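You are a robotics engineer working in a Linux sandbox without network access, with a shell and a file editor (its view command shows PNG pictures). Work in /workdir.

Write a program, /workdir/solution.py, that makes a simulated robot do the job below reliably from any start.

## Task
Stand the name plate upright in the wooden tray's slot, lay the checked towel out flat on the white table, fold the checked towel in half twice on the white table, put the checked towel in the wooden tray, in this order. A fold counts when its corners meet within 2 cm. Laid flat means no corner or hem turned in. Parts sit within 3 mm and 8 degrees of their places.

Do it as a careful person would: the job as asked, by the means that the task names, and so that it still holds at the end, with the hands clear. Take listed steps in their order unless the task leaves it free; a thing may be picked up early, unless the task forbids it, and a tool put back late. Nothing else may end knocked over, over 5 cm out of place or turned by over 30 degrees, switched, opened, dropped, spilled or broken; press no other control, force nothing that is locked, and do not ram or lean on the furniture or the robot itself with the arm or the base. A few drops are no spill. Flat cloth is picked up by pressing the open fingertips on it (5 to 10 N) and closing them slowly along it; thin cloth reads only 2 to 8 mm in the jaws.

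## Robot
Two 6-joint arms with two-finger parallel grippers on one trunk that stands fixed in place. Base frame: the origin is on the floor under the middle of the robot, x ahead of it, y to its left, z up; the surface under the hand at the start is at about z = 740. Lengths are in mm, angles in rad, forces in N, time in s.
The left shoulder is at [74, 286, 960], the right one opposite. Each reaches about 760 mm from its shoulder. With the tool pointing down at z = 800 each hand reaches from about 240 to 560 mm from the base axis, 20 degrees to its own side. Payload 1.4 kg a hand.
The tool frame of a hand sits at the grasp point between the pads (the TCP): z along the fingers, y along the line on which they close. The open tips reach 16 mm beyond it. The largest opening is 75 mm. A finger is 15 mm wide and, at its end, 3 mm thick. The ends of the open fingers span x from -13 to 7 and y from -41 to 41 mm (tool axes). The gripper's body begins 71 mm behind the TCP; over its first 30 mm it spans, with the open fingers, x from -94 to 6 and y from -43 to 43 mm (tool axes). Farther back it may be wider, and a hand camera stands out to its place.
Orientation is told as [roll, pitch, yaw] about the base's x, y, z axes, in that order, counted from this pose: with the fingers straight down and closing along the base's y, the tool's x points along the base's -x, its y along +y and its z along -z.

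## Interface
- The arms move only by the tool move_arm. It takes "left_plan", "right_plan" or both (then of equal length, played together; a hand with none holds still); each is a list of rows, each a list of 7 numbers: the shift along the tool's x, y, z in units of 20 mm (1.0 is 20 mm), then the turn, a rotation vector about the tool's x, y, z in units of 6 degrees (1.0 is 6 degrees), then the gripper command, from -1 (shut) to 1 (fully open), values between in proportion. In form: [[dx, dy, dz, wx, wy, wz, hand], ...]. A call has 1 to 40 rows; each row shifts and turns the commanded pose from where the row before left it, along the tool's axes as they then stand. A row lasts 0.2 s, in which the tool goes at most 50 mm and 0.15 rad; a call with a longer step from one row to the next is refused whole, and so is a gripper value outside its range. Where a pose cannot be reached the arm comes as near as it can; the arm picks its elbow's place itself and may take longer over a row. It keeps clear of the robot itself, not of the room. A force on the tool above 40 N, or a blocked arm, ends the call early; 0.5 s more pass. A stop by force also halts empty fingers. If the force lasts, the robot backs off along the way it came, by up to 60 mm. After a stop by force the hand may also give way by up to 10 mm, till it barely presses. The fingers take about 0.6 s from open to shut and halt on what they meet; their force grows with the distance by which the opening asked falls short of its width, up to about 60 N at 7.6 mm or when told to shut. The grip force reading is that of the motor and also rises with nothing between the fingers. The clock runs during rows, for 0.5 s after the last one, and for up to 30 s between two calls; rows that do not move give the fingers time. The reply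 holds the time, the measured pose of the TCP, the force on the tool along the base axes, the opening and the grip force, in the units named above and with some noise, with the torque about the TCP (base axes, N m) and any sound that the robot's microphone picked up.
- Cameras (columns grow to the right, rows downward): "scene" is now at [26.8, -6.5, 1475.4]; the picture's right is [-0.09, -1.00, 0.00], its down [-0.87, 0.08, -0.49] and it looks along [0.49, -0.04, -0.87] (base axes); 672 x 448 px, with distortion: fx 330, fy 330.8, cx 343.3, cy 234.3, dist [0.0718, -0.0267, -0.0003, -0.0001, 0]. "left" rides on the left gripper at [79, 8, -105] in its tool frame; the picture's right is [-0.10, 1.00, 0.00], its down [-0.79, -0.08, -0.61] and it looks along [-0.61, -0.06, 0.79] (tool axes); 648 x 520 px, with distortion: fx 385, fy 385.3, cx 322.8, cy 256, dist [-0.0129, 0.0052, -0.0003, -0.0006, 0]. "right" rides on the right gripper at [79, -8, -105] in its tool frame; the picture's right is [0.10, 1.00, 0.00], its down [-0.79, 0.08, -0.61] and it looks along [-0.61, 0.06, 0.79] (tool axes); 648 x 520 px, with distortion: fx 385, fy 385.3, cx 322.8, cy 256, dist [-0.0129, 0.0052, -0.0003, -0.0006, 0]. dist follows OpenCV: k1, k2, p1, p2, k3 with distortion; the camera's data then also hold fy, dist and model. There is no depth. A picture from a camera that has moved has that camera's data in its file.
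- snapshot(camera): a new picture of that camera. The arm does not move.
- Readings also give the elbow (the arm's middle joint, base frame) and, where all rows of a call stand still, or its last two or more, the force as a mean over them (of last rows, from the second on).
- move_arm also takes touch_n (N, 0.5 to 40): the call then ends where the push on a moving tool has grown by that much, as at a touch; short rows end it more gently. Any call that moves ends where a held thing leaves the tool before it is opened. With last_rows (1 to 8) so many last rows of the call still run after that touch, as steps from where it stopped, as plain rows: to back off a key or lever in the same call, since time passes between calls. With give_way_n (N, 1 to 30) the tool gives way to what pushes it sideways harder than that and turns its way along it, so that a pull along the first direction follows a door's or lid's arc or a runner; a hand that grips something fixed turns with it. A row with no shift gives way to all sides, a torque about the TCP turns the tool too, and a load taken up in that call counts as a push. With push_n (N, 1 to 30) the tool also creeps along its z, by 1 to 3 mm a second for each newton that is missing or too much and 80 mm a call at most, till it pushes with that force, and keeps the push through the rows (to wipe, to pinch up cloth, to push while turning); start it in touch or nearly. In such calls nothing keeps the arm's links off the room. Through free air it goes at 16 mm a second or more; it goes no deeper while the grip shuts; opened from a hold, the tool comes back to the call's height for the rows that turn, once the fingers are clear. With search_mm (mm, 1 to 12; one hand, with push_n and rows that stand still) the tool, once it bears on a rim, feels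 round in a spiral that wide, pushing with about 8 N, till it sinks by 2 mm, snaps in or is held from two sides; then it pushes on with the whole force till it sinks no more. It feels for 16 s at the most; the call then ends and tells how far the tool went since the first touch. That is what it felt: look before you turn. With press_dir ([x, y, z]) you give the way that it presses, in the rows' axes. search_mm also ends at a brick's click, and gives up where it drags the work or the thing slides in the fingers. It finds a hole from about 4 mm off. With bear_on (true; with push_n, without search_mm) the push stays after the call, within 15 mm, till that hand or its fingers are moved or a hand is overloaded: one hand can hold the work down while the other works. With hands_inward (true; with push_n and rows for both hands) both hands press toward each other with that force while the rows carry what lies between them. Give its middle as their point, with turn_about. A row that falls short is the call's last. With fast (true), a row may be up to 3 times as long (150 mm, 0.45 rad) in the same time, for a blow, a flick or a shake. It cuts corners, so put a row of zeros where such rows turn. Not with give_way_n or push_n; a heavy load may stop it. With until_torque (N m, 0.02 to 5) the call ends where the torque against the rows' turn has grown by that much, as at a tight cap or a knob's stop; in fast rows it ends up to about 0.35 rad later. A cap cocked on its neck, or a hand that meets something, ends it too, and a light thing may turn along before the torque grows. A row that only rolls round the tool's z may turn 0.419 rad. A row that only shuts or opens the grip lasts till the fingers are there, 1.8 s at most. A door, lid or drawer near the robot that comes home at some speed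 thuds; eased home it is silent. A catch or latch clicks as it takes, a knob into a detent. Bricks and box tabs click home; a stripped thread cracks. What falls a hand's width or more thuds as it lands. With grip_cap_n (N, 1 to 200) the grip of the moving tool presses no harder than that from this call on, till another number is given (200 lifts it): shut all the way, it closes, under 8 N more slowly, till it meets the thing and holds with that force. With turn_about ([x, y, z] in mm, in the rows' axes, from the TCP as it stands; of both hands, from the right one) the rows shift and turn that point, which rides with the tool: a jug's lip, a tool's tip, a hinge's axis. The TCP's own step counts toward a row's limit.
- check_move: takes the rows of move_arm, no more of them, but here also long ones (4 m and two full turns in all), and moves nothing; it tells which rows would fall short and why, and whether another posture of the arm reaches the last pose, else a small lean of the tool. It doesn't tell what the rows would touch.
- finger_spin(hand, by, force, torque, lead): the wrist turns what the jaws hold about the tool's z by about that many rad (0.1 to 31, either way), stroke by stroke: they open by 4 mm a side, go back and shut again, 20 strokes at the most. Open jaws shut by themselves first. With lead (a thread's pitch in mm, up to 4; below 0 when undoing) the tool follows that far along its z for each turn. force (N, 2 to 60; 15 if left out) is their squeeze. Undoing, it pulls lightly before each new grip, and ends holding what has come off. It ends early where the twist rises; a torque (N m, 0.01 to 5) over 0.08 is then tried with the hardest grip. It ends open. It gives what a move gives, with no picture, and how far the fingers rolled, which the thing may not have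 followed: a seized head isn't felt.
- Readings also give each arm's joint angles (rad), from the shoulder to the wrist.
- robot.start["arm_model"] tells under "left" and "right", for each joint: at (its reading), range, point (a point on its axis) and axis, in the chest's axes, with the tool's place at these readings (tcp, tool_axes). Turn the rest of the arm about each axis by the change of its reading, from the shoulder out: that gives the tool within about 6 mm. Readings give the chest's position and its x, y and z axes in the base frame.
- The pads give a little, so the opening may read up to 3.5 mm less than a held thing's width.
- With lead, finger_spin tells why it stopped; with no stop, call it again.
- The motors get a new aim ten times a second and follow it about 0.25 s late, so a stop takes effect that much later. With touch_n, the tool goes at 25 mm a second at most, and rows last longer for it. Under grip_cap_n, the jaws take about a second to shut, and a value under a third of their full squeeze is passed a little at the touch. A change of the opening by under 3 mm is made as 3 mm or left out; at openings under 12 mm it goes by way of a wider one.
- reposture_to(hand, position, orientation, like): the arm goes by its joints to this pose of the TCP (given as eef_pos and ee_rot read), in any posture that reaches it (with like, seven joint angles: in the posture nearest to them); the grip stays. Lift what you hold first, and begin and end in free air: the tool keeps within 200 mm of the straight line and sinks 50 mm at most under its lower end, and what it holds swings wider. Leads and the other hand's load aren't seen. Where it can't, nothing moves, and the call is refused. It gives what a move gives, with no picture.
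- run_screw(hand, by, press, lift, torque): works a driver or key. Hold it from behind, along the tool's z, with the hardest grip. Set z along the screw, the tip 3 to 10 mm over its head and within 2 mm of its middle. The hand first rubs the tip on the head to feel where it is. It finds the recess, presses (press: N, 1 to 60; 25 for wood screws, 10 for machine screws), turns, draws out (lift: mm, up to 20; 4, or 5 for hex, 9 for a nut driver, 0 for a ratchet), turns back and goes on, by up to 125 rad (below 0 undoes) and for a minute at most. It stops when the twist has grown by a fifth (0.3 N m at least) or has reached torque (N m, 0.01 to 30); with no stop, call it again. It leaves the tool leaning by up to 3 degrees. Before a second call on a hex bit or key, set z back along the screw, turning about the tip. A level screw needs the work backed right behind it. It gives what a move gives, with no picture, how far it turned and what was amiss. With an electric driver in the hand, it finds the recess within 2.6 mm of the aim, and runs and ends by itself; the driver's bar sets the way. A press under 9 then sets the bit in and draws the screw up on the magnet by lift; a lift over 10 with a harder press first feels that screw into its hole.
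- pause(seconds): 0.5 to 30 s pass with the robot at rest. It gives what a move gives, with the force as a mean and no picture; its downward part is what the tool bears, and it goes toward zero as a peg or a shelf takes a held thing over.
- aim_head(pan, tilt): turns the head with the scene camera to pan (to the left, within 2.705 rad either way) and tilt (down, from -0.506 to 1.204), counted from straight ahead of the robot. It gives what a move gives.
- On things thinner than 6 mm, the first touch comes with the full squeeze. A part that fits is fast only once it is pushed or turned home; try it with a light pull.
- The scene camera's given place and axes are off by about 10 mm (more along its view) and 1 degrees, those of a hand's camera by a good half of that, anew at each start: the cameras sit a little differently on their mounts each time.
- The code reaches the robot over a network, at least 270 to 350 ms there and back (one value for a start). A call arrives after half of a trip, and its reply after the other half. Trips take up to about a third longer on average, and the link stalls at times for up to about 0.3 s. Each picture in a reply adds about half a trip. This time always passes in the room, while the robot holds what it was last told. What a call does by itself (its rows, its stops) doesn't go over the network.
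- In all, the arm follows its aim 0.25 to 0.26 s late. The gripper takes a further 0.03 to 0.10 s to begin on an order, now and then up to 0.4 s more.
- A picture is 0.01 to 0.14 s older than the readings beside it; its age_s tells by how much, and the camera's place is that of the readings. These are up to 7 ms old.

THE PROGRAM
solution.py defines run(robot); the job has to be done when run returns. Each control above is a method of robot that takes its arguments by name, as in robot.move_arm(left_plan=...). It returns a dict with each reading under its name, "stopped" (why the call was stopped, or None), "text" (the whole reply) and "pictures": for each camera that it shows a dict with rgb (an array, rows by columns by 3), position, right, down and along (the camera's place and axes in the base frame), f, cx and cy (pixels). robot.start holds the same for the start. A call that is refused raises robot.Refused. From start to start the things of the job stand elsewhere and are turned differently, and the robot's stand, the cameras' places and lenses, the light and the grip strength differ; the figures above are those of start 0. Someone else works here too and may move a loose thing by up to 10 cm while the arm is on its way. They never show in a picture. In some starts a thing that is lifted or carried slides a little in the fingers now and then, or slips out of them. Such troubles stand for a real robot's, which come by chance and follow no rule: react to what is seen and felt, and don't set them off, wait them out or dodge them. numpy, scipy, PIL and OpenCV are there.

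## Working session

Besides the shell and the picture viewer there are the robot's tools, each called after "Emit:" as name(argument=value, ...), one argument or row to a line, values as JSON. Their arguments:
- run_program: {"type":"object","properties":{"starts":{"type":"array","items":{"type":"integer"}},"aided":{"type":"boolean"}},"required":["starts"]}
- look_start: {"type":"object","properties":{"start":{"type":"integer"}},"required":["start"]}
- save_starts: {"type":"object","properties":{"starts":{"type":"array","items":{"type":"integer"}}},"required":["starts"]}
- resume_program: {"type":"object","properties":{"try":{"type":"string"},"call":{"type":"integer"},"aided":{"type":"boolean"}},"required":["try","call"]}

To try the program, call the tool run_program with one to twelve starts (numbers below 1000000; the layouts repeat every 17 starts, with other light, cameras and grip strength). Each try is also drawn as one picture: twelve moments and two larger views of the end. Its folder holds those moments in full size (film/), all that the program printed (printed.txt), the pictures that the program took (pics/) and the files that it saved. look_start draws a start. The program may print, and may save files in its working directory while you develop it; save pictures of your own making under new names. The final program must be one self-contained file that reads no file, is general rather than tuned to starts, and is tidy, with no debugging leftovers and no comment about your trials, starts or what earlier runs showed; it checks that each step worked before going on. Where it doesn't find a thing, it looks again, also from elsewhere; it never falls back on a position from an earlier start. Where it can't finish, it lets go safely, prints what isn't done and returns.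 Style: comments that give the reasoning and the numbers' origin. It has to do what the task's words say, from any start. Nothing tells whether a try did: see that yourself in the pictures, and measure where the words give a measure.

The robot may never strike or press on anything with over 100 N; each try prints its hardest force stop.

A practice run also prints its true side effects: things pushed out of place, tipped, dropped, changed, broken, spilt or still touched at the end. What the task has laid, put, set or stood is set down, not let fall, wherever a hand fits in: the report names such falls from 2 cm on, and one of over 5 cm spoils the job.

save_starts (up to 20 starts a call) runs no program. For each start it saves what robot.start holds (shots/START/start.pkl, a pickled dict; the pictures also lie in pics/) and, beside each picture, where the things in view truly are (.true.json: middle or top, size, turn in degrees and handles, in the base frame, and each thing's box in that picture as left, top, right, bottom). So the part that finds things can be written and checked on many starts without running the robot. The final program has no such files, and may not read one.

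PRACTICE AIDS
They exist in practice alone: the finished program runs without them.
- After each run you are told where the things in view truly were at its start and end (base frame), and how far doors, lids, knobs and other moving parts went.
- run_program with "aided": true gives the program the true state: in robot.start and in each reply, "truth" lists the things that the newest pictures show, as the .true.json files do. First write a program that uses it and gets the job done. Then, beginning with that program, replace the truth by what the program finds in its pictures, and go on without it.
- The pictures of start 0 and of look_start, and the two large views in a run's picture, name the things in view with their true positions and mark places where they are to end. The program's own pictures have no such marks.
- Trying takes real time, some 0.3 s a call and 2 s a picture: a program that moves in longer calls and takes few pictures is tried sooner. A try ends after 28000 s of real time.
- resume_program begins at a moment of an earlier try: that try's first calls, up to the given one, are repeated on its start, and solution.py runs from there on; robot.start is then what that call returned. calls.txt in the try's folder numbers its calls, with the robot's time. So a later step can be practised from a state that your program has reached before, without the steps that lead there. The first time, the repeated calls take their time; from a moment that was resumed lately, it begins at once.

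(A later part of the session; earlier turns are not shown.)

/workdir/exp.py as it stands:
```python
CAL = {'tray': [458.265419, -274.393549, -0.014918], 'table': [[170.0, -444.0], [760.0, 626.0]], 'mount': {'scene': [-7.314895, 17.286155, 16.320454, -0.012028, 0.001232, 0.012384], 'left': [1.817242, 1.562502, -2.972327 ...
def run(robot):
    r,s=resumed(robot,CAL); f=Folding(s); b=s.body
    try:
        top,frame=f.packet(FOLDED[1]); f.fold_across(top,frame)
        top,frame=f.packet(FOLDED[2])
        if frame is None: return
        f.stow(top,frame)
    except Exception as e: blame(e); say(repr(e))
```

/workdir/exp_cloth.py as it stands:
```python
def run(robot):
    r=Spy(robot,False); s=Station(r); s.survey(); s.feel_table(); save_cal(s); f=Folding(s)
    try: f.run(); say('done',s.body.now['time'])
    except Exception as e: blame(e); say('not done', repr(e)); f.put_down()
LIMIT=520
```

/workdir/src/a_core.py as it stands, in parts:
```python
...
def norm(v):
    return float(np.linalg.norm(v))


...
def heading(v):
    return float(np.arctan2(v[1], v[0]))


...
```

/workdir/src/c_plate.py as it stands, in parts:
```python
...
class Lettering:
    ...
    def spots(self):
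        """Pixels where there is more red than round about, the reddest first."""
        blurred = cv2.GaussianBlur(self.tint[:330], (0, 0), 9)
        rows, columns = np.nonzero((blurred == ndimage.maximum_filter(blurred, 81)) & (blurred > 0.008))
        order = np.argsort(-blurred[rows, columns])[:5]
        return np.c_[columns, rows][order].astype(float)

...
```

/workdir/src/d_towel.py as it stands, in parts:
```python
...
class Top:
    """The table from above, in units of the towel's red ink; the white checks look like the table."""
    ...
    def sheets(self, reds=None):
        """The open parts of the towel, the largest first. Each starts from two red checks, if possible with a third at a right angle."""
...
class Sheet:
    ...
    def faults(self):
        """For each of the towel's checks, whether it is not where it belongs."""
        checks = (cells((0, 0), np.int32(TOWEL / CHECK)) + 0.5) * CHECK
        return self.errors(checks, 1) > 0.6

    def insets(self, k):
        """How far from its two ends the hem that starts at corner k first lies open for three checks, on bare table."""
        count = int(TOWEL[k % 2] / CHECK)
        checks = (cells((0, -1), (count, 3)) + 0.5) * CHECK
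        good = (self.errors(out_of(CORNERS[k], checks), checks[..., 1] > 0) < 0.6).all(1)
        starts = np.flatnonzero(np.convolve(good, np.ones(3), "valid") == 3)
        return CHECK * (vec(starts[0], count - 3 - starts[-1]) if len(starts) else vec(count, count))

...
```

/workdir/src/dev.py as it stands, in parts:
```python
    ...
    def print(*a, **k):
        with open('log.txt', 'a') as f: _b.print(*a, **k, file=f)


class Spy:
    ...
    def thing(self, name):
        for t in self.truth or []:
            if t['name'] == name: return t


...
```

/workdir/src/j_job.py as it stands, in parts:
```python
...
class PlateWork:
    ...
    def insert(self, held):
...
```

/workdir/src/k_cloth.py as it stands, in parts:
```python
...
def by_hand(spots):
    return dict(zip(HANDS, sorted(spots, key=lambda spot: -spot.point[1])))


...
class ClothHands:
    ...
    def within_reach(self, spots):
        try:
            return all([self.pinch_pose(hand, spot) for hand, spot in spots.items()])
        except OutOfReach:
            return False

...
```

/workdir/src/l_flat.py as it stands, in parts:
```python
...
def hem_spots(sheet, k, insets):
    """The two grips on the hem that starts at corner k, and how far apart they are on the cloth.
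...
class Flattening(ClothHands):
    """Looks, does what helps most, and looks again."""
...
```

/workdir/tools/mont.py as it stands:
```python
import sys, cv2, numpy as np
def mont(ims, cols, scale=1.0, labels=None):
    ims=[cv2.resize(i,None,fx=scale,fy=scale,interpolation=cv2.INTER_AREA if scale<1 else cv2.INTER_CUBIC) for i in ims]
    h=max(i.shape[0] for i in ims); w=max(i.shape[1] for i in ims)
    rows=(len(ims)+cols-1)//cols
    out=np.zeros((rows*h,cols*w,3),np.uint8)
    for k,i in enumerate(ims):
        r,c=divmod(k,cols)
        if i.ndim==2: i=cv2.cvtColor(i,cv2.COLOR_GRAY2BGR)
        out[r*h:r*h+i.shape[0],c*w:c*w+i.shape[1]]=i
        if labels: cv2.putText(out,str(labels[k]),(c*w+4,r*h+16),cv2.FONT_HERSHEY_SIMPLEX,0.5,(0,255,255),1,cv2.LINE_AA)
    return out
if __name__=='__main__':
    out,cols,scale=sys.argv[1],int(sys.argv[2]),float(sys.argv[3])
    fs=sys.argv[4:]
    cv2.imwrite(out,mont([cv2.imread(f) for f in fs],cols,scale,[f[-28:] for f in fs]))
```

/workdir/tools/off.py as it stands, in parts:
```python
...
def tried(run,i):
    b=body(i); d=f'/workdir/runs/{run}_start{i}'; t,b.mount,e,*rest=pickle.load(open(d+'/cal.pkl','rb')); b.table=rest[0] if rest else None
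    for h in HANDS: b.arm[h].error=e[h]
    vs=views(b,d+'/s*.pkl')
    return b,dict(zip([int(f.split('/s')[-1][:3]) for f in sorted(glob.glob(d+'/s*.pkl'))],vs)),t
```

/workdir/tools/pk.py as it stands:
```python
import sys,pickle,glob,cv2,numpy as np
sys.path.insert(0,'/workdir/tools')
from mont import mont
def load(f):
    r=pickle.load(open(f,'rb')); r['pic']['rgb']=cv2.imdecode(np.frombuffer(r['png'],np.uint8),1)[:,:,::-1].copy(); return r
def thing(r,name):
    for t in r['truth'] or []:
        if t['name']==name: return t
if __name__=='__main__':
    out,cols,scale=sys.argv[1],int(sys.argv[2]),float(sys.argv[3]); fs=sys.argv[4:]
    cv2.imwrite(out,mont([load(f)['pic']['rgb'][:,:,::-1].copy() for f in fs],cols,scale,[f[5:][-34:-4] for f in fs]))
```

```bash
cd /workdir; cat src/j_job.py; cat tools/off.py tools/lg.py tools/seq.py tools/build.sh
```

```text
# ---------------------------------------------------------------- the robot at the table

PRESS = 16.0               # the soft arm turns this overtravel into the 5 to 10 N that a pinch needs
HEAD_TILT = 1.05           # with the head straight, the scene camera then sees the whole table


class Station:
    """The robot with calibrated cameras, and where the tray stands."""

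    def __init__(self, robot):
        self.robot, self.body = robot, Body(robot)
        self.tray = self.table = self.near = self.surveyed = None

    def park(self, hands=HANDS):
        """Beside the table's near corners the arms hide nothing from the scene camera."""
        goals = {h: (vec(250, SIDE[h] * 520, 980), tool_down(SIDE[h] * np.pi / 4)) for h in hands}
        goals = {h: goal for h, goal in goals.items() if norm(self.body.aim(h)[0] - goal[0]) > 15}
        if goals:
            self.body.move(goals, step=45, by_joints=True)
            self.body.settle(goals)

    def hand_view(self, hand, tip, yaw, lean=0.0):
        pose = self.body.arm[hand].reach(tip, np.radians(yaw), np.radians(lean))
        if pose is None:
            return None
        self.body.move({hand: pose}, step=45, by_joints=True, grip=1.0)
        return self.body.look(hand)

    def head_view(self, pan=0.0):
        self.robot.aim_head(pan=float(pan), tilt=HEAD_TILT)
        return self.body.look("scene")

    def find_tray(self):
        """With the head straight first, then turned to either side."""
        for pan in (0.0, -0.6, 0.6, -0.3):
            view = self.head_view(pan)
            tray = tray_pose(view)
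            if tray is not None:
                return tray, view
        raise Trouble("the wooden tray is not to be seen")

    def survey(self):
        """Shows the tray to all three cameras and calibrates them on it. Turning the head brings the
        tray to the part of the scene picture where the towel will be."""
        self.park()
        for _ in range(3):
            tray, first = self.find_tray()
            x, y, side = tray[0], tray[1], np.sign(tray[1])
            self.near = "left" if side > 0 else "right"
            far = OTHER[self.near]
            views = [first] + [self.head_view(heading(tray) + side * turn) for turn in (-0.1, 0.45)]
            self.robot.aim_head(pan=0.0, tilt=HEAD_TILT)
            views += [self.hand_view(far, vec(min(x - 110, 380), side * min(abs(y) - 340, 40), 880), 0),   # for the fingertips
                      self.hand_view(far, vec(min(x - 130, 370), side * min(abs(y) - 170, 130), 1020), side * 50, 10),
                      self.hand_view(far, vec(min(x - 20, 450), side * min(abs(y) - 220, 130), 980), side * 90, 15)]
            self.park([far])
            views += [self.hand_view(self.near, vec(x - 110, y - side * 300, 880), -side * 10),
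                      self.hand_view(self.near, vec(x - 80, y - side * 50, 930), side * 90),
                      self.hand_view(self.near, vec(x - 130, y, 840), 0, -15),
                      self.hand_view(self.near, vec(x - 130, y, 950), 0)]
            self.park([self.near])
            if norm((self.find_tray()[0] - tray) * (1, 1, 150)) > 5:
                continue                                    # it was moved meanwhile
            self.surveyed = [view for view in views if view is not None], tray
            self.tray, agreeing = calibrate(self.body, *self.surveyed)
            if len(agreeing) >= 6 and len(set(agreeing)) == 3:
                self.table = find_table(self.body.correct(first), self.tray)
                return
        raise Trouble("the cameras do not agree on the tray")

    def look_at_table(self, holding=()):
        """The table from above, with the free hands out of the way. The tray may have been moved."""
        self.park([hand for hand in HANDS if hand not in holding])
        view = self.body.look("scene")
        tray = None if holding else tray_pose(view)
        if tray is not None:
            self.tray = tray
        return Top(view, self.table, self.tray)

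    def feel_table(self):
        """A pinch needs both fingertips level within a degree, which the cameras alone don't give. So
        each hand bears on the bare table with one fingertip and then the other, in two directions."""
        body, touches = self.body, []
        for hand in HANDS:
            base = body.arm[hand].base[:2]
            for _ in range(3):
                spots = self.look_at_table().bare(70)
                spots = spots[(np.linalg.norm(spots - base, axis=1) < 450) & (spots[:, 0] > 280)]
                if not len(spots):
                    break
                spot = spots[np.linalg.norm(spots - vec(420, SIDE[hand] * 150), axis=1).argmin()]
                felt = []
                for yaw in (0.0, -SIDE[hand] * np.pi / 2):
                    for side in (-1, 1):
                        R = tool_down(yaw, 0.0, side * np.radians(-5))
                        p = at_height(spot, TABLE_Z) - TIP * R[:, 2]
                        if side < 0:
                            body.move({hand: (p + 45 * UP, R)}, by_joints=True, grip=1.0)
                        body.move({hand: [(p + 12 * UP, R)] * (side < 0) + [(p - PRESS * UP, R)]}, step=9, rest=2)
                        felt.append((hand, side, body.reading(hand)))
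                    body.move({hand: (p + 60 * UP, R)}, step=20)
                if np.linalg.norm(self.look_at_table().bare(50) - spot, axis=1).min() < 5:    # and it still is bare
                    touches += felt
                    break
        calibrate(body, *self.surveyed, touches)

    def clear(self, hand, poses, grip):
        """Whether the arm passes these poses without meeting a limit or the robot's stand."""
        if min(self.body.arm[hand].margin(*pose) for pose in poses) < 0.1:
            return False
        rows, (p0, R0) = [], self.body.told[hand]
        for p, R in (self.body.arm[hand].read(*pose) for pose in poses):
            rows.append([float(v) for v in np.r_[R0.T @ (p - p0) / ROW_MM, rotvec(R0.T @ R) / ROW_RAD, grip]])
            p0, R0 = p, R
        return "fall short" not in self.robot.check_move(**{hand + "_plan": rows})["text"]


# ---------------------------------------------------------------- step 1: the name plate

SURE = 0.55                # the lettering scores 0.7 to 0.9, other things under 0.4
PAD = vec(-3, 0, 8)        # the middle of the pads' last 16 mm, tool axes
PLATE_GRIP = vec(0, 0, 16)     # 12 mm under the top edge: the fingertips stay above the slot's box
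SPARE = vec(3, 0, 0)           # room for the last corrections


class PlateWork:
    """The plate is held by its two narrow edges: so the hand gets to it even under the stand's
    overhang, and its camera sees the plate's foot and the slot together."""

    def __init__(self, station):
        self.station, self.body, self.hand = station, station.body, station.near

    def run(self):
        plate = None
        for _ in range(5):
            held, plate = self.pick_up(plate or self.search()), None
            if held is None:
                continue
            if abs(held[1][0, 2]) > np.sin(np.radians(19)):
                plate = self.stand_down(held)       # the camera sees it edge-on: take it anew in the open
            elif self.insert(held):
                return
        raise Trouble("the name plate does not stand in its slot")

    def search(self):
        """Looks along the strip before the tray, then along the rest of the table."""
        x, y, side = self.station.tray[0], self.station.tray[1], SIDE[self.hand]
        for back, aside in ((110, 110), (110, 20), (110, -70), (150, 60), (150, -30), (60, 200), (150, 200),
                            (110, -160), (0, 110), (0, 200), (110, 300), (0, 300), (110, 400), (0, 400)):
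            view = self.station.hand_view(self.hand, vec(max(x - back, 270), y - side * aside, 865), side * 90)
            score, plate = (0, None) if view is None else Lettering(view).find()
            if score > SURE:
                facing_ahead = self.body.arm[self.hand].reach(self.body.tip(self.hand) + 10 * UP, 0.0, -0.2)
                self.body.move({self.hand: facing_ahead}, by_joints=True)
                return plate
        raise Trouble("the name plate is not to be seen")

    def pose_at(self, plate, lean, away, up):
        """The grasp pose with that lean (degrees), shifted away from the robot and up; None if the
        arm can't get there."""
        yaw = wrap(heading(plate[1][:, 1]) - self.station.tray[2], np.pi) + self.station.tray[2]
        R = tool_down(yaw, np.radians(lean))
        p = plate[0] + plate[1] @ PLATE_GRIP - R @ PAD + vec(away, 0, up)
        way = [p + vec(50, 0, 30), p - 30 * R[:, 2] - SPARE, p - SPARE]
        return (p, R) if self.station.clear(self.hand, [(point, R) for point in way], 1.0) else None

    def look_closely(self, plate):
        """From the robot's side or, where the stand is in the way, from behind."""
        for option in ((-15, 10, 37), (-39, 64, 30), (0, 0, 38)):
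            pose = self.pose_at(plate, *option)
            if pose is not None:
                way = [(pose[0] + (40, 0, 20), pose[1])] if norm(self.body.aim(self.hand)[0] - pose[0]) > 70 else []
                self.body.move({self.hand: way + [pose]}, step=30, by_joints=True, rest=1)
                score, seen = Lettering(self.body.look(self.hand)).find()
                print("hover %.2f" % score, seen and seen[0] - plate[0])
                if score > SURE:
                    return seen
        return None

    def shift(self, by, **options):
        p, R = self.body.aim(self.hand)
        self.body.move({self.hand: (p + by, R)}, **options)

    def pick_up(self, plate):
        """Returns the plate's pose in tool axes, or None if it isn't in the hand."""
        body, hand = self.body, self.hand
        for _ in range(3):                          # till two looks agree: the plate may be moved meanwhile
            before, plate = plate, self.look_closely(plate)
            if plate is None:
                self.shift(vec(40, 0, 25))
                return None
            if norm(plate[0] - before[0]) < 10:
                break
        # Leaning the hand away from the robot, and taking the plate lower, keeps it clear of the stand.
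        options = (-15, 0, 0), (-15, 4, 0), (-33, 0, -8), (-39, 4, -16), (-5, 0, 0), (10, 0, 0)
        poses = (self.pose_at(plate, *option) for option in options)
        p, R = next((pose for pose in poses if pose is not None), (None, None))
        if p is None:
            raise Trouble("the name plate is out of reach")
        body.approach(hand, (p, R), -R[:, 2], (36, 27, 0))
        body.jaws([hand], opening(2 * PLATE_HALF[0] - 10), rows=8)
        body.jaws([hand], -1.0, rows=1, rest=1)
        p, R = body.pose(hand)
        held = R.T @ (plate[0] - p) * (1, 0, 1), R.T @ plate[1]
        if not self.holding():
            body.jaws([hand], 1.0)
        self.shift(-42 * R[:, 2], step=12)
        if not self.holding():
            self.shift(vec(40, 0, 20))
            return None
        return held

    def holding(self):
        return abs(self.body.width(self.hand) - 2 * PLATE_HALF[0] + 1.5) < 4

    def carry_pose(self, held, foot, yaw):
        """The hand's pose that holds the plate upright across yaw, with its foot's middle at foot."""
        across = heading((self.body.pose(self.hand)[1] @ held[1])[:, 1])
        R = rot(UP * (across + wrap(yaw - across, np.pi) - np.pi / 2)) @ held[1].T
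        return foot + PLATE_HALF[2] * UP - R @ held[0], R

    def let_go(self):
        """Stops pressing, opens, and draws the fingers out along their length."""
        (p, R), (aim, _) = self.body.pose(self.hand), self.body.aim(self.hand)
        self.shift((p - aim) * (1, 1, 0.7))
        self.body.jaws([self.hand], 1.0)
        self.shift(-45 * R[:, 2], step=15)

    def stand_down(self, held):
        """Stands the plate on the table in front of the slot and returns its pose."""
        tray = self.station.tray
        foot = np.r_[out_of(tray, (BOX_X - 38, 0)), TABLE_Z]
        goal = self.carry_pose(held, foot, tray[2])
        self.body.move({self.hand: (goal[0] + 38 * UP, goal[1])}, step=15)
        self.body.approach(self.hand, goal, UP, (12, 6, -7))
        self.let_go()
        return standing_plate(*foot[:2], tray[2] - np.pi / 2)

    def sight(self, held):
        """Holds the plate just behind the slot, where one picture shows both: the camera's errors then
        cancel. Returns the plate's pose in the hand and the slot's, or None for the slot."""
        body, hand, tray = self.body, self.hand, self.station.tray
        mouth = np.r_[out_of(tray, (BOX_X, 0)), BOX_Z]
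        for behind in (36, 44):
            body.move({hand: self.carry_pose(held, mouth + behind * along(tray[2]) + 14 * UP, tray[2])}, step=20, rest=1)
            view = body.look(hand)
            p, R = view.tool
            plate, slot = find_held_plate(view, (p + R @ held[0], R @ held[1])), find_slot(view, tray)
            print("slot", slot and (slot[0] - mouth, np.degrees(slot[1] - tray[2]).round(1)), "plate", plate and (R.T @ (plate[0] - p) - held[0], np.degrees(rotvec(held[1].T @ R.T @ plate[1]))))
            if plate is not None:
                held = R.T @ (plate[0] - p), R.T @ plate[1]
                if slot is not None:
                    break
        return held, slot

    def enter(self, held, slot):
        """Lowers the plate into the slot; True if it is in. From 9 mm on it can't topple any more,
        and pulling it out askew could lift the light tray."""
        body, hand = self.body, self.hand
        goal = self.carry_pose(held, *slot)
        body.move({hand: (goal[0] + 17 * UP, goal[1])}, step=12)
        body.approach(hand, goal, UP, (12, 8, 4))
        print("off", body.pose(hand)[0] - goal[0])

        def depth():
            return goal[0][2] - body.pose(hand)[0][2]

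        # The soft arm turns 8 mm of overtravel into about 4 N: light enough to slide the foot about on the rim.
        self.shift(-12 * UP, step=3, rest=1)
        p, R = body.aim(hand)
        print("depth %.1f" % depth())
        for aside in (0, 3.5, -3.5):
            if depth() < 4:
                sweep = [(p + rot(UP * slot[1]) @ vec(ahead, aside, 0), R) for ahead in (-5, 5, 0)]
                body.move({hand: sweep}, step=1.2, rest=1)
                print("sweep %.1f" % depth())
        if depth() >= 4:
            self.shift(-(SLOT_DEPTH - 2) * UP, step=4, rest=1)
        print("in %.1f" % depth())
        return depth() > 9

    def insert(self, held):
        body, hand = self.body, self.hand
        for _ in range(5):
            held, slot = self.sight(held)
            if not self.holding():
                return False
            if slot is None:                          # the tray has been moved
                self.shift(80 * UP)
                self.station.park([hand])
                self.station.tray = self.station.find_tray()[0]
                body.move({hand: self.carry_pose(held, at_height(self.station.tray, 880) - (110, 0, 0),
                                                 self.station.tray[2])}, by_joints=True)
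            elif self.enter(held, slot):
                self.let_go()
                return self.seated(slot)
            else:
                body.move({hand: self.carry_pose(held, slot[0] + 16 * UP, slot[1])}, step=8)
        raise Trouble("the name plate does not go into the slot")

    def seated(self, slot):
        """The lettering must show where it is when the plate stands on the slot's floor."""
        def pose_of(x, y, yaw):
            return vec(x, y, slot[0][2] - SLOT_DEPTH + PLATE_HALF[2]), rot(UP * yaw)

        lettering = Lettering(self.body.look(self.hand))
        score, plate = lettering.refine(pose_of, np.r_[slot[0][:2], slot[1] - np.pi / 2])
        print("seated %.2f" % score, plate[0] - slot[0])
        return score > SURE and norm((plate[0] - slot[0])[:2]) < 6
"""offline helpers: the program's namespace and a Body without a robot"""
import sys,glob,pickle,types; sys.path.insert(0,'/workdir/tools')
from pk import load,thing
from mont import mont
src=''.join(open(f).read() for f in sorted(glob.glob('/workdir/src/[a-z]_*.py')))
exec(compile(src,'sol','exec'),globals())
np.set_printoptions(precision=1,suppress=True,linewidth=220)
def body(i=0):
    return Body(types.SimpleNamespace(start=pickle.load(open(f'/workdir/shots/{i%17}/start.pkl','rb'))))
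def views(b,pat):
    rs=[load(f) for f in sorted(glob.glob(pat))]
    vs=[b.correct(View(r['pic'],r['cam'])) for r in rs]
    for v,r in zip(vs,rs):
        v.rec=r
        if v.camera in HANDS: v.opening=r['state'].get(v.camera+'_grip_width',75)
    return vs
def dots(v,uv,col=(0,255,0),im=None,r=1):
    im=v.rgb[:,:,::-1].copy() if im is None else im
    for p in np.reshape(uv,(-1,2)): cv2.circle(im,(int(p[0]*8),int(p[1]*8)),r*8,col,-1,cv2.LINE_AA,3)
    return im
def calibrated(i,run='024'):
    cal=pickle.load(open('/workdir/tmp/cal.pkl','rb')); b=body(i); t,b.mount,e=cal[i]
    for h in HANDS: b.arm[h].error=e[h]
    vs=views(b,f'/workdir/runs/{run}_start{i}/s*.pkl')
    for h in HANDS: b.fingers[h]=find_fingers([v for v in vs[:9] if v.camera==h])[1]
    return b,[b.correct(v) for v in vs],t
def plane(v,o,a,c,ha,hc,res):
    A,C=np.meshgrid(np.arange(-ha,ha+1e-6,res),np.arange(-hc,hc+1e-6,res))
    uv=v.project(o+A[...,None]*a+C[...,None]*c).astype(np.float32)
    return cv2.remap(v.rgb[:,:,::-1].copy(),uv[...,0],uv[...,1],cv2.INTER_CUBIC)
def tried(run,i):
    b=body(i); d=f'/workdir/runs/{run}_start{i}'; t,b.mount,e,*rest=pickle.load(open(d+'/cal.pkl','rb')); b.table=rest[0] if rest else None
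    for h in HANDS: b.arm[h].error=e[h]
    vs=views(b,d+'/s*.pkl')
    return b,dict(zip([int(f.split('/s')[-1][:3]) for f in sorted(glob.glob(d+'/s*.pkl'))],vs)),t
"""lg.py run starts: condensed logs"""
import sys,re
run=sys.argv[1]
for i in sys.argv[2:]:
    out=[]
    for l in open(f'runs/{run}_start{i}/log.txt'):
        l=l.rstrip()
        if "level" in l: out.append("~"+l.split()[-1].replace("0.","")); continue
        if "offset" in l:
            m=re.findall(r'-?[\d.]+',l); 
            if float(m[2])<0.86 or max(abs(float(m[0])),abs(float(m[1])))>int(__import__("os").environ.get("OFF",20)): out.append('off(%s,%s %s)'%(m[0][:-1],m[1][:-1],m[2]))
            continue
        m=re.match(r'#(\d+) ([lr]) (\S+) y(\S+) w(\S+) c(\d) d(\d+) (.*)',l)
        if m: out.append('%s:c%s/%s w%s'%(m[2],m[6],m[7],m[5])+('!(%s y%s %s)'%(m[3],m[4],m[8]) if float(m[5])<0.5 else '')); continue
        m=re.match(r'#(\d+) t(\d+) open (\S+) (.*)',l)
        if m: out.append('\n  #%s %s %s |'%(m[1],m[3],re.sub(r'(\d\.\d)\d',r'\1',m[4]).replace('faults ','f').replace('slack ','s'))); continue
        out.append(re.sub(r'np.float64\((\d+).0\)',r'\1',l.strip()))
    print('==',i,' '.join(out))
"""seq.py out run res starts... : the scene pictures of the cloth stage from above"""
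import sys; sys.path.insert(0,'/workdir/tools')
from off import *
out,run,res=sys.argv[1],sys.argv[2],float(sys.argv[3])
starts=[int(a) for a in sys.argv[4:]] or sorted(int(d.split('start')[1]) for d in glob.glob(f'runs/{run}_start*'))
import os; first=int(os.environ.get('FIRST',5)); last=int(os.environ.get('LAST',99))
rows=[]
for i in starts:
    b,vs,t=tried(run,i); sc=[(k,v) for k,v in vs.items() if v.camera=='scene'][first:last]; row=[]
    for k,v in sc:
        c=vec(max(t[0]-10,450),max(t[1]+400,0),741.5); im=plane(v,c,vec(0,-1,0),vec(-1,0,0),330,260,res)
        tw=thing(v.rec,'checked towel')
        for q in (tw['own_corners'] if tw else []):
            q=v.on_level(v.project(np.array(q)),741.5)-c
            cv2.circle(im,(int((330-q[1])/res),int((260-q[0])/res)),2,(255,0,0),-1)
        cv2.putText(im,'%d #%d %s'%(i,k,tw and tw['lies_open']),(3,13),0,0.45,(0,255,255),1,cv2.LINE_AA); row.append(im)
    rows.append(row)
n=max(len(r) for r in rows); z=next(r for r in rows if r)[0]*0; cols=int(os.environ.get('COLS',n))
cv2.imwrite(out,mont([im for r in rows for im in r+[z]*((n-len(r)) if cols==n else 0)],cols))
#!/bin/bash
cd /workdir; cat src/[a-y]_*.py src/dev.py ${1:-exp.py} > solution.py; python -m py_compile solution.py
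```

```bash
cd /workdir; cp exp_cloth.py exp.py; tools/build.sh; cat > tmp/chk.py <<'E'
import sys; sys.path.insert(0,'/workdir/tools')
from off import *
import off
class St: pass
for i in [int(a) for a in sys.argv[1:]]:
    b,vs,t=tried('052',i)
    st=St(); st.body=b; st.tray=t; st.table=b.table; st.near='right'
    f=Flattening(st)
    for k,v in list((k,v) for k,v in vs.items() if v.camera=='scene')[8:]:
        top=Top(v,b.table,t); sheets=top.sheets(); tw=thing(v.rec,'checked towel')
        s='%d #%d open %s sheets %s'%(i,k,tw and tw['lies_open'],[len(x.members) for x in sheets[:3]])
        if sheets:
            s+=' f%d'%sheets[0].faults().sum()
            for pi,part in enumerate(sheets[:2]):
                for kk in (0,2):
                    ins=part.insets(kk); spots,span=hem_spots(part,kk,ins); run=spots[1].point-spots[0].point
                    if min(span,norm(run))>=LEAN_SPAN:
                        hands=by_hand(spots)
                        s+=' | p%d h%d ins%s span%d x%d way%d reach%d lean%d ang%d'%(pi,kk,ins,span,spots[0].point[0],1 if hands['left'] is spots[1] else -1,f.within_reach(hands),np.degrees(spots[0].lean),np.degrees(heading(run)))
        print(s)
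E
python tmp/chk.py 0 2 3 7
```

```text
0 #49 open 0.3 sheets [7, 4, 2] f209
0 #60 open 0.2 sheets [6, 3, 3] f215
0 #72 open 0.76 sheets [51] f109 | p0 h2 ins[160.   0.] span222 x516 way1 reach1 lean22 ang86
0 #78 open 0.89 sheets [74, 6] f34 | p0 h0 ins[  0. 120.] span262 x302 way-1 reach1 lean22 ang-94 | p0 h2 ins[40.  0.] span342 x503 way1 reach1 lean0 ang82
0 #98 open 0.97 sheets [88] f2 | p0 h0 ins[0. 0.] span412 x307 way-1 reach1 lean0 ang-90 | p0 h2 ins[0. 0.] span412 x557 way1 reach1 lean0 ang89
0 #126 open 0.98 sheets [87] f1 | p0 h0 ins[0. 0.] span412 x536 way1 reach1 lean0 ang89 | p0 h2 ins[60.  0.] span322 x289 way-1 reach1 lean0 ang-91
0 #155 open 0.5 sheets [38] f135 | p0 h2 ins[0. 0.] span412 x413 way1 reach1 lean0 ang81
0 #172 open 0.23 sheets [12, 4] f174
0 #173 open 0.23 sheets [11, 4] f215
0 #181 open 0.16 sheets [3, 2, 2] f241
0 #188 open 0.16 sheets [3, 2, 2] f241
0 #200 open 0.22 sheets [8, 5, 3] f233
0 #218 open 0.24 sheets [8, 4, 2] f120
0 #230 open 0.2 sheets [4, 3, 2] f177
0 #248 open 0.44 sheets [17, 15, 2] f165
2 #49 open 0.3 sheets [7, 4, 2] f208
2 #60 open 0.22 sheets [8, 5, 2] f183
2 #74 open 0.86 sheets [56] f92 | p0 h0 ins[  0. 100.] span282 x522 way1 reach1 lean22 ang90
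2 #80 open 0.95 sheets [83] f12 | p0 h0 ins[100.   0.] span282 x261 way-1 reach1 lean22 ang-93 | p0 h2 ins[0. 0.] span412 x493 way1 reach1 lean0 ang85
2 #97 open 0.94 sheets [83] f12 | p0 h0 ins[0. 0.] span412 x494 way1 reach1 lean0 ang83 | p0 h2 ins[100.   0.] span282 x275 way-1 reach1 lean22 ang-96
2 #115 open 0.94 sheets [83] f12 | p0 h0 ins[0. 0.] span412 x494 way1 reach1 lean0 ang81 | p0 h2 ins[100.   0.] span282 x287 way-1 reach1 lean22 ang-98
2 #124 open 0.94 sheets [83] f12 | p0 h0 ins[0. 0.] span412 x494 way1 reach1 lean0 ang81 | p0 h2 ins[100.   0.] span282 x287 way-1 reach1 lean22 ang-98
2 #141 open 0.95 sheets [83] f12 | p0 h0 ins[0. 0.] span412 x494 way1 reach1 lean0 ang78 | p0 h2 ins[100.   0.] span282 x300 way-1 reach1 lean22 ang-101
2 #150 open 0.95 sheets [83] f12 | p0 h0 ins[0. 0.] span412 x493 way1 reach1 lean0 ang78 | p0 h2 ins[100.   0.] span282 x300 way-1 reach1 lean22 ang-101
2 #168 open 0.94 sheets [83] f13 | p0 h0 ins[ 0. 20.] span362 x497 way1 reach1 lean0 ang75 | p0 h2 ins[100.   0.] span282 x320 way-1 reach1 lean22 ang-104
2 #177 open 0.94 sheets [83] f13 | p0 h0 ins[ 0. 20.] span362 x497 way1 reach1 lean0 ang75 | p0 h2 ins[100.   0.] span282 x320 way-1 reach1 lean22 ang-104
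2 #194 open 0.83 sheets [69, 4] f42 | p0 h0 ins[  0. 140.] span242 x515 way1 reach1 lean22 ang73 | p0 h2 ins[100.   0.] span282 x368 way-1 reach1 lean22 ang-109
2 #204 open 0.83 sheets [69, 2] f41 | p0 h0 ins[  0. 120.] span262 x506 way1 reach1 lean22 ang72 | p0 h2 ins[100.   0.] span282 x364 way-1 reach1 lean22 ang-110
2 #224 open 0.67 sheets [36, 12, 9] f132 | p0 h0 ins[ 0. 60.] span322 x458 way1 reach1 lean0 ang65
2 #239 open 0.71 sheets [46, 17] f95 | p0 h2 ins[0. 0.] span412 x395 way1 reach1 lean0 ang68
2 #261 open 0.99 sheets [88] f0 | p0 h0 ins[0. 0.] span412 x309 way-1 reach1 lean0 ang-89 | p0 h2 ins[0. 0.] span412 x567 way1 reach1 lean0 ang90
3 #49 open 0.3 sheets [7, 3, 2] f203
3 #59 open 0.24 sheets [7, 2, 2] f237
3 #72 open 0.65 sheets [39, 6] f140 | p0 h2 ins[140.   0.] span242 x459 way1 reach1 lean22 ang77
3 #78 open 0.79 sheets [69, 3, 3] f55 | p0 h0 ins[ 0. 80.] span302 x273 way-1 reach1 lean22 ang-94 | p0 h2 ins[80.  0.] span302 x441 way1 reach1 lean22 ang75
3 #99 open 0.4 sheets [8, 8, 6] f219
3 #108 open 0.26 sheets [12, 5, 2] f203
3 #129 open 0.45 sheets [26] f143
3 #135 open 0.46 sheets [26, 6, 4] f136
3 #142 open 0.47 sheets [28, 7, 4] f136
3 #156 open 0.47 sheets [30, 10, 3] f142
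3 #168 open 0.25 sheets [11, 3, 2] f227
3 #181 open 0.58 sheets [31, 7, 6] f153 | p0 h2 ins[160.   0.] span222 x412 way1 reach1 lean22 ang63
3 #187 open 0.67 sheets [31, 30, 5] f153 | p0 h0 ins[0. 0.] span412 x298 way-1 reach1 lean0 ang-101 | p1 h2 ins[160.   0.] span222 x411 way1 reach1 lean22 ang60
3 #200 open 0.41 sheets [25, 6, 4] f183
3 #219 open 0.5 sheets [23, 4, 4] f140
3 #225 open 0.58 sheets [57, 3] f75 | p0 h2 ins[40.  0.] span342 x318 way1 reach1 lean0 ang62
7 #49 open 0.3 sheets [4, 4, 2] f241
7 #60 open 0.19 sheets [4, 4, 3] f211
7 #76 open 0.24 sheets [6, 2] f38
7 #82 open 0.25 sheets []
```

Emit:
run_program(
  starts=[0,1,2,3,4,5,6,7,8,9,11,13],
  aided=true,
)

```text
start 0: the program ran to its end; ended at 558 s after 246 calls; force stops 0; side effects: none; picture: runs/057_start0/film.png
truly, at the start (base frame, mm): name plate middle [210.0, -448.0, 768.0], turned -102.0 degrees; checked towel middle [447.0, 238.0, 759.0], its own corners [[408.0, 245.0, 741.0], [339.0, 164.0, 770.0], [445.0, 144.0, 741.0], [608.0, 287.0, 741.0]], 30% lying open; white table top [480.0, -55.0, 740.0], turned -90.0 degrees; linen tray top [470.0, -420.0, 746.0], turned -90.0 degrees; wooden tray middle [461.0, -420.0, 755.0], turned -90.0 degrees
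truly, at the end (base frame, mm): name plate middle [210.0, -448.0, 768.0], turned -102.0 degrees; checked towel middle [420.0, 7.0, 741.0], its own corners [[574.0, -211.0, 741.0], [261.0, -210.0, 741.0], [263.0, 227.0, 743.0], [578.0, 220.0, 743.0]], 99% lying open; white table top [480.0, -55.0, 740.0], turned -90.0 degrees; linen tray top [470.0, -420.0, 746.0], turned -90.0 degrees; wooden tray middle [461.0, -420.0, 755.0], turned -90.0 degrees
not done Trouble('time')

start 1: the program ran to its end; ended at 527 s after 236 calls; force stops 1, the hardest at 40 N; side effects: none; picture: runs/057_start1/film.png
truly, at the start (base frame, mm): name plate middle [319.0, -364.0, 768.0], turned -89.0 degrees; checked towel middle [547.0, 238.0, 759.0], its own corners [[508.0, 245.0, 741.0], [439.0, 164.0, 770.0], [545.0, 144.0, 741.0], [708.0, 287.0, 741.0]], 30% lying open; white table top [580.0, -55.0, 740.0], turned -90.0 degrees; linen tray top [570.0, -420.0, 746.0], turned -90.0 degrees; wooden tray middle [561.0, -420.0, 755.0], turned -90.0 degrees
truly, at the end (base frame, mm): name plate middle [319.0, -364.0, 768.0], turned -89.0 degrees; checked towel middle [571.0, -6.0, 744.0], its own corners [[386.0, -110.0, 741.0], [657.0, -261.0, 742.0], [450.0, 90.0, 742.0], [597.0, 261.0, 741.0]], 60% lying open; white table top [580.0, -55.0, 740.0], turned -90.0 degrees; linen tray top [570.0, -420.0, 746.0], turned -90.0 degrees; wooden tray middle [561.0, -420.0, 755.0], turned -90.0 degrees
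not done Trouble('time')

start 2: the program ran to its end; ended at 530 s after 240 calls; force stops 0; side effects: none; picture: runs/057_start2/film.png
truly, at the start (base frame, mm): name plate middle [257.0, -493.0, 768.0], turned -78.0 degrees; checked towel middle [447.0, 238.0, 759.0], its own corners [[408.0, 245.0, 741.0], [339.0, 164.0, 770.0], [445.0, 144.0, 741.0], [608.0, 287.0, 741.0]], 30% lying open; white table top [480.0, -55.0, 740.0], turned -90.0 degrees; linen tray top [470.0, -420.0, 746.0], turned -90.0 degrees; wooden tray middle [461.0, -420.0, 755.0], turned -90.0 degrees
truly, at the end (base frame, mm): name plate middle [257.0, -493.0, 768.0], turned -78.0 degrees; checked towel middle [417.0, 1.0, 741.0], its own corners [[575.0, -217.0, 741.0], [261.0, -218.0, 741.0], [256.0, 218.0, 742.0], [569.0, 219.0, 742.0]], 99% lying open; white table top [480.0, -55.0, 740.0], turned -90.0 degrees; linen tray top [470.0, -420.0, 746.0], turned -90.0 degrees; wooden tray middle [461.0, -420.0, 755.0], turned -90.0 degrees
not done Trouble('time')

start 3: the program ran to its end; ended at 553 s after 216 calls; force stops 0; side effects: none; picture: runs/057_start3/film.png
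truly, at the start (base frame, mm): name plate middle [210.0, -361.0, 768.0], turned -75.0 degrees; checked towel middle [397.0, 238.0, 759.0], its own corners [[358.0, 245.0, 741.0], [289.0, 164.0, 770.0], [395.0, 144.0, 741.0], [558.0, 287.0, 741.0]], 30% lying open; white table top [430.0, -55.0, 740.0], turned -90.0 degrees; linen tray top [420.0, -420.0, 746.0], turned -90.0 degrees; wooden tray middle [411.0, -420.0, 755.0], turned -90.0 degrees
truly, at the end (base frame, mm): name plate middle [210.0, -361.0, 768.0], turned -75.0 degrees; checked towel middle [410.0, -3.0, 742.0], its own corners [[556.0, -228.0, 747.0], [275.0, -179.0, 741.0], [258.0, 221.0, 741.0], [565.0, 196.0, 752.0]], 96% lying open; white table top [430.0, -55.0, 740.0], turned -90.0 degrees; linen tray top [420.0, -420.0, 746.0], turned -90.0 degrees; wooden tray middle [411.0, -420.0, 755.0], turned -90.0 degrees
not done Trouble('time')

start 4: the program ran to its end; ended at 564 s after 226 calls; force stops 0; side effects: none; picture: runs/057_start4/film.png
truly, at the start (base frame, mm): name plate middle [249.0, -356.0, 768.0], turned -122.0 degrees; checked towel middle [447.0, 388.0, 759.0], its own corners [[408.0, 395.0, 741.0], [339.0, 314.0, 770.0], [445.0, 294.0, 741.0], [608.0, 437.0, 741.0]], 30% lying open; white table top [480.0, 95.0, 740.0], turned -90.0 degrees; linen tray top [470.0, -270.0, 746.0], turned -90.0 degrees; wooden tray middle [461.0, -270.0, 755.0], turned -90.0 degrees
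truly, at the end (base frame, mm): name plate middle [249.0, -356.0, 768.0], turned -122.0 degrees; checked towel middle [439.0, 100.0, 742.0], its own corners [[336.0, 307.0, 741.0], [584.0, 323.0, 741.0], [600.0, -109.0, 745.0], [295.0, -119.0, 745.0]], 95% lying open; white table top [480.0, 95.0, 740.0], turned -90.0 degrees; linen tray top [470.0, -270.0, 746.0], turned -90.0 degrees; wooden tray middle [461.0, -270.0, 755.0], turned -90.0 degrees
not done Trouble('time')

start 5: the program ran to its end; ended at 531 s after 226 calls; force stops 0; side effects: none; picture: runs/057_start5/film.png
truly, at the start (base frame, mm): name plate middle [238.0, -357.0, 768.0], turned -58.0 degrees; checked towel middle [447.0, 238.0, 759.0], its own corners [[408.0, 245.0, 741.0], [339.0, 164.0, 770.0], [445.0, 144.0, 741.0], [608.0, 287.0, 741.0]], 30% lying open; white table top [480.0, -55.0, 740.0], turned -90.0 degrees; linen tray top [470.0, -420.0, 746.0], turned -90.0 degrees; wooden tray middle [461.0, -420.0, 755.0], turned -90.0 degrees
truly, at the end (base frame, mm): name plate middle [238.0, -357.0, 768.0], turned -58.0 degrees; checked towel middle [407.0, 79.0, 750.0], its own corners [[571.0, -44.0, 742.0], [382.0, 6.0, 741.0], [362.0, 214.0, 741.0], [576.0, 199.0, 741.0]], 60% lying open; white table top [480.0, -55.0, 740.0], turned -90.0 degrees; linen tray top [470.0, -420.0, 746.0], turned -90.0 degrees; wooden tray middle [461.0, -420.0, 755.0], turned -90.0 degrees
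not done Trouble('time')

start 6: the program ran to its end; ended at 550 s after 233 calls; force stops 0; side effects: none; picture: runs/057_start6/film.png
truly, at the start (base frame, mm): name plate middle [207.0, -370.0, 768.0], turned -91.0 degrees; checked towel middle [447.0, 288.0, 759.0], its own corners [[408.0, 295.0, 741.0], [339.0, 214.0, 770.0], [445.0, 194.0, 741.0], [608.0, 337.0, 741.0]], 30% lying open; white table top [480.0, -5.0, 740.0], turned -90.0 degrees; linen tray top [470.0, -370.0, 746.0], turned -90.0 degrees; wooden tray middle [461.0, -370.0, 755.0], turned -90.0 degrees
truly, at the end (base frame, mm): name plate middle [207.0, -370.0, 768.0], turned -91.0 degrees; checked towel middle [427.0, 11.0, 744.0], its own corners [[266.0, 199.0, 741.0], [578.0, 179.0, 741.0], [594.0, -81.0, 741.0], [386.0, -53.0, 741.0]], 67% lying open; white table top [480.0, -5.0, 740.0], turned -90.0 degrees; linen tray top [470.0, -370.0, 746.0], turned -90.0 degrees; wooden tray middle [461.0, -370.0, 755.0], turned -90.0 degrees
not done Trouble('time')

start 7: the program ran to its end; ended at 528 s after 211 calls; force stops 0; side effects: linen towel is still touched; picture: runs/057_start7/film.png
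truly, at the start (base frame, mm): name plate middle [358.0, -180.0, 768.0], turned -115.0 degrees; checked towel middle [547.0, 388.0, 759.0], its own corners [[508.0, 395.0, 741.0], [439.0, 314.0, 770.0], [545.0, 294.0, 741.0], [708.0, 437.0, 741.0]], 30% lying open; white table top [580.0, 95.0, 740.0], turned -90.0 degrees; linen tray top [570.0, -270.0, 746.0], turned -90.0 degrees; wooden tray middle [561.0, -270.0, 755.0], turned -90.0 degrees
truly, at the end (base frame, mm): name plate middle [358.0, -180.0, 768.0], turned -115.0 degrees; checked towel middle [376.0, 200.0, 827.0], its own corners [[368.0, 200.0, 807.0], [365.0, 229.0, 843.0], [308.0, 50.0, 741.0], [441.0, 178.0, 760.0]], 19% lying open; white table top [580.0, 95.0, 740.0], turned -90.0 degrees; linen tray top [570.0, -270.0, 746.0], turned -90.0 degrees
not done Trouble('time')

start 8: the program ran to its end; ended at 558 s after 232 calls; force stops 0; side effects: none; picture: runs/057_start8/film.png
truly, at the start (base frame, mm): name plate middle [329.0, -442.0, 768.0], turned -107.0 degrees; checked towel middle [497.0, 188.0, 759.0], its own corners [[458.0, 195.0, 741.0], [389.0, 114.0, 770.0], [495.0, 94.0, 741.0], [658.0, 237.0, 741.0]], 30% lying open; white table top [530.0, -105.0, 740.0], turned -90.0 degrees; linen tray top [520.0, -470.0, 746.0], turned -90.0 degrees; wooden tray middle [511.0, -470.0, 755.0], turned -90.0 degrees
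truly, at the end (base frame, mm): checked towel middle [517.0, -5.0, 746.0], its own corners [[368.0, 53.0, 741.0], [565.0, 206.0, 741.0], [344.0, -72.0, 741.0], [533.0, -198.0, 745.0]], 51% lying open; white table top [530.0, -105.0, 740.0], turned -90.0 degrees; linen tray top [520.0, -470.0, 746.0], turned -90.0 degrees; wooden tray middle [511.0, -470.0, 755.0], turned -90.0 degrees
not done Trouble('time')

start 9: the program ran to its end; ended at 424 s after 184 calls; force stops 0; side effects: none; picture: runs/057_start9/film.png
truly, at the start (base frame, mm): name plate middle [276.0, -302.0, 768.0], turned -74.0 degrees; checked towel middle [497.0, 288.0, 759.0], its own corners [[458.0, 295.0, 741.0], [389.0, 214.0, 770.0], [495.0, 194.0, 741.0], [658.0, 337.0, 741.0]], 30% lying open; white table top [530.0, -5.0, 740.0], turned -90.0 degrees; linen tray top [520.0, -370.0, 746.0], turned -90.0 degrees; wooden tray middle [511.0, -370.0, 755.0], turned -90.0 degrees
truly, at the end (base frame, mm): name plate middle [276.0, -302.0, 768.0], turned -74.0 degrees; checked towel middle [527.0, -388.0, 756.0], its own corners [[645.0, -334.0, 747.0], [611.0, -286.0, 748.0], [617.0, -312.0, 748.0], [642.0, -345.0, 747.0]], 26% lying open; white table top [530.0, -5.0, 740.0], turned -90.0 degrees; linen tray top [520.0, -370.0, 746.0], turned -90.0 degrees; wooden tray middle [511.0, -370.0, 755.0], turned -90.0 degrees
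done 423.4

start 11: the program ran to its end; ended at 557 s after 226 calls; force stops 0; side effects: none; picture: runs/057_start11/film.png
truly, at the start (base frame, mm): name plate middle [181.0, -220.0, 768.0], turned -94.0 degrees; checked towel middle [397.0, 388.0, 759.0], its own corners [[358.0, 395.0, 741.0], [289.0, 314.0, 770.0], [395.0, 294.0, 741.0], [558.0, 437.0, 741.0]], 30% lying open; white table top [430.0, 95.0, 740.0], turned -90.0 degrees; linen tray top [420.0, -270.0, 746.0], turned -90.0 degrees; wooden tray middle [411.0, -270.0, 755.0], turned -90.0 degrees
truly, at the end (base frame, mm): name plate middle [181.0, -220.0, 768.0], turned -94.0 degrees; checked towel middle [413.0, 109.0, 746.0], its own corners [[267.0, 305.0, 741.0], [571.0, 293.0, 741.0], [462.0, -56.0, 749.0], [337.0, 58.0, 741.0]], 71% lying open; white table top [430.0, 95.0, 740.0], turned -90.0 degrees; linen tray top [420.0, -270.0, 746.0], turned -90.0 degrees; wooden tray middle [411.0, -270.0, 755.0], turned -90.0 degrees
not done Trouble('time')

start 13: the program ran to its end; ended at 548 s after 230 calls; force stops 0; side effects: none; picture: runs/057_start13/film.png
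truly, at the start (base frame, mm): name plate middle [269.0, -336.0, 768.0], turned -80.0 degrees; checked towel middle [447.0, 388.0, 759.0], its own corners [[408.0, 395.0, 741.0], [339.0, 314.0, 770.0], [445.0, 294.0, 741.0], [608.0, 437.0, 741.0]], 30% lying open; white table top [480.0, 95.0, 740.0], turned -90.0 degrees; linen tray top [470.0, -270.0, 746.0], turned -90.0 degrees; wooden tray middle [461.0, -270.0, 755.0], turned -90.0 degrees
truly, at the end (base frame, mm): name plate middle [269.0, -336.0, 768.0], turned -80.0 degrees; checked towel middle [402.0, 116.0, 746.0], its own corners [[268.0, 301.0, 742.0], [582.0, 276.0, 741.0], [387.0, 159.0, 742.0], [349.0, 34.0, 751.0]], 63% lying open; white table top [480.0, 95.0, 740.0], turned -90.0 degrees; linen tray top [470.0, -270.0, 746.0], turned -90.0 degrees; wooden tray middle [461.0, -270.0, 755.0], turned -90.0 degrees
not done Trouble('time')
```

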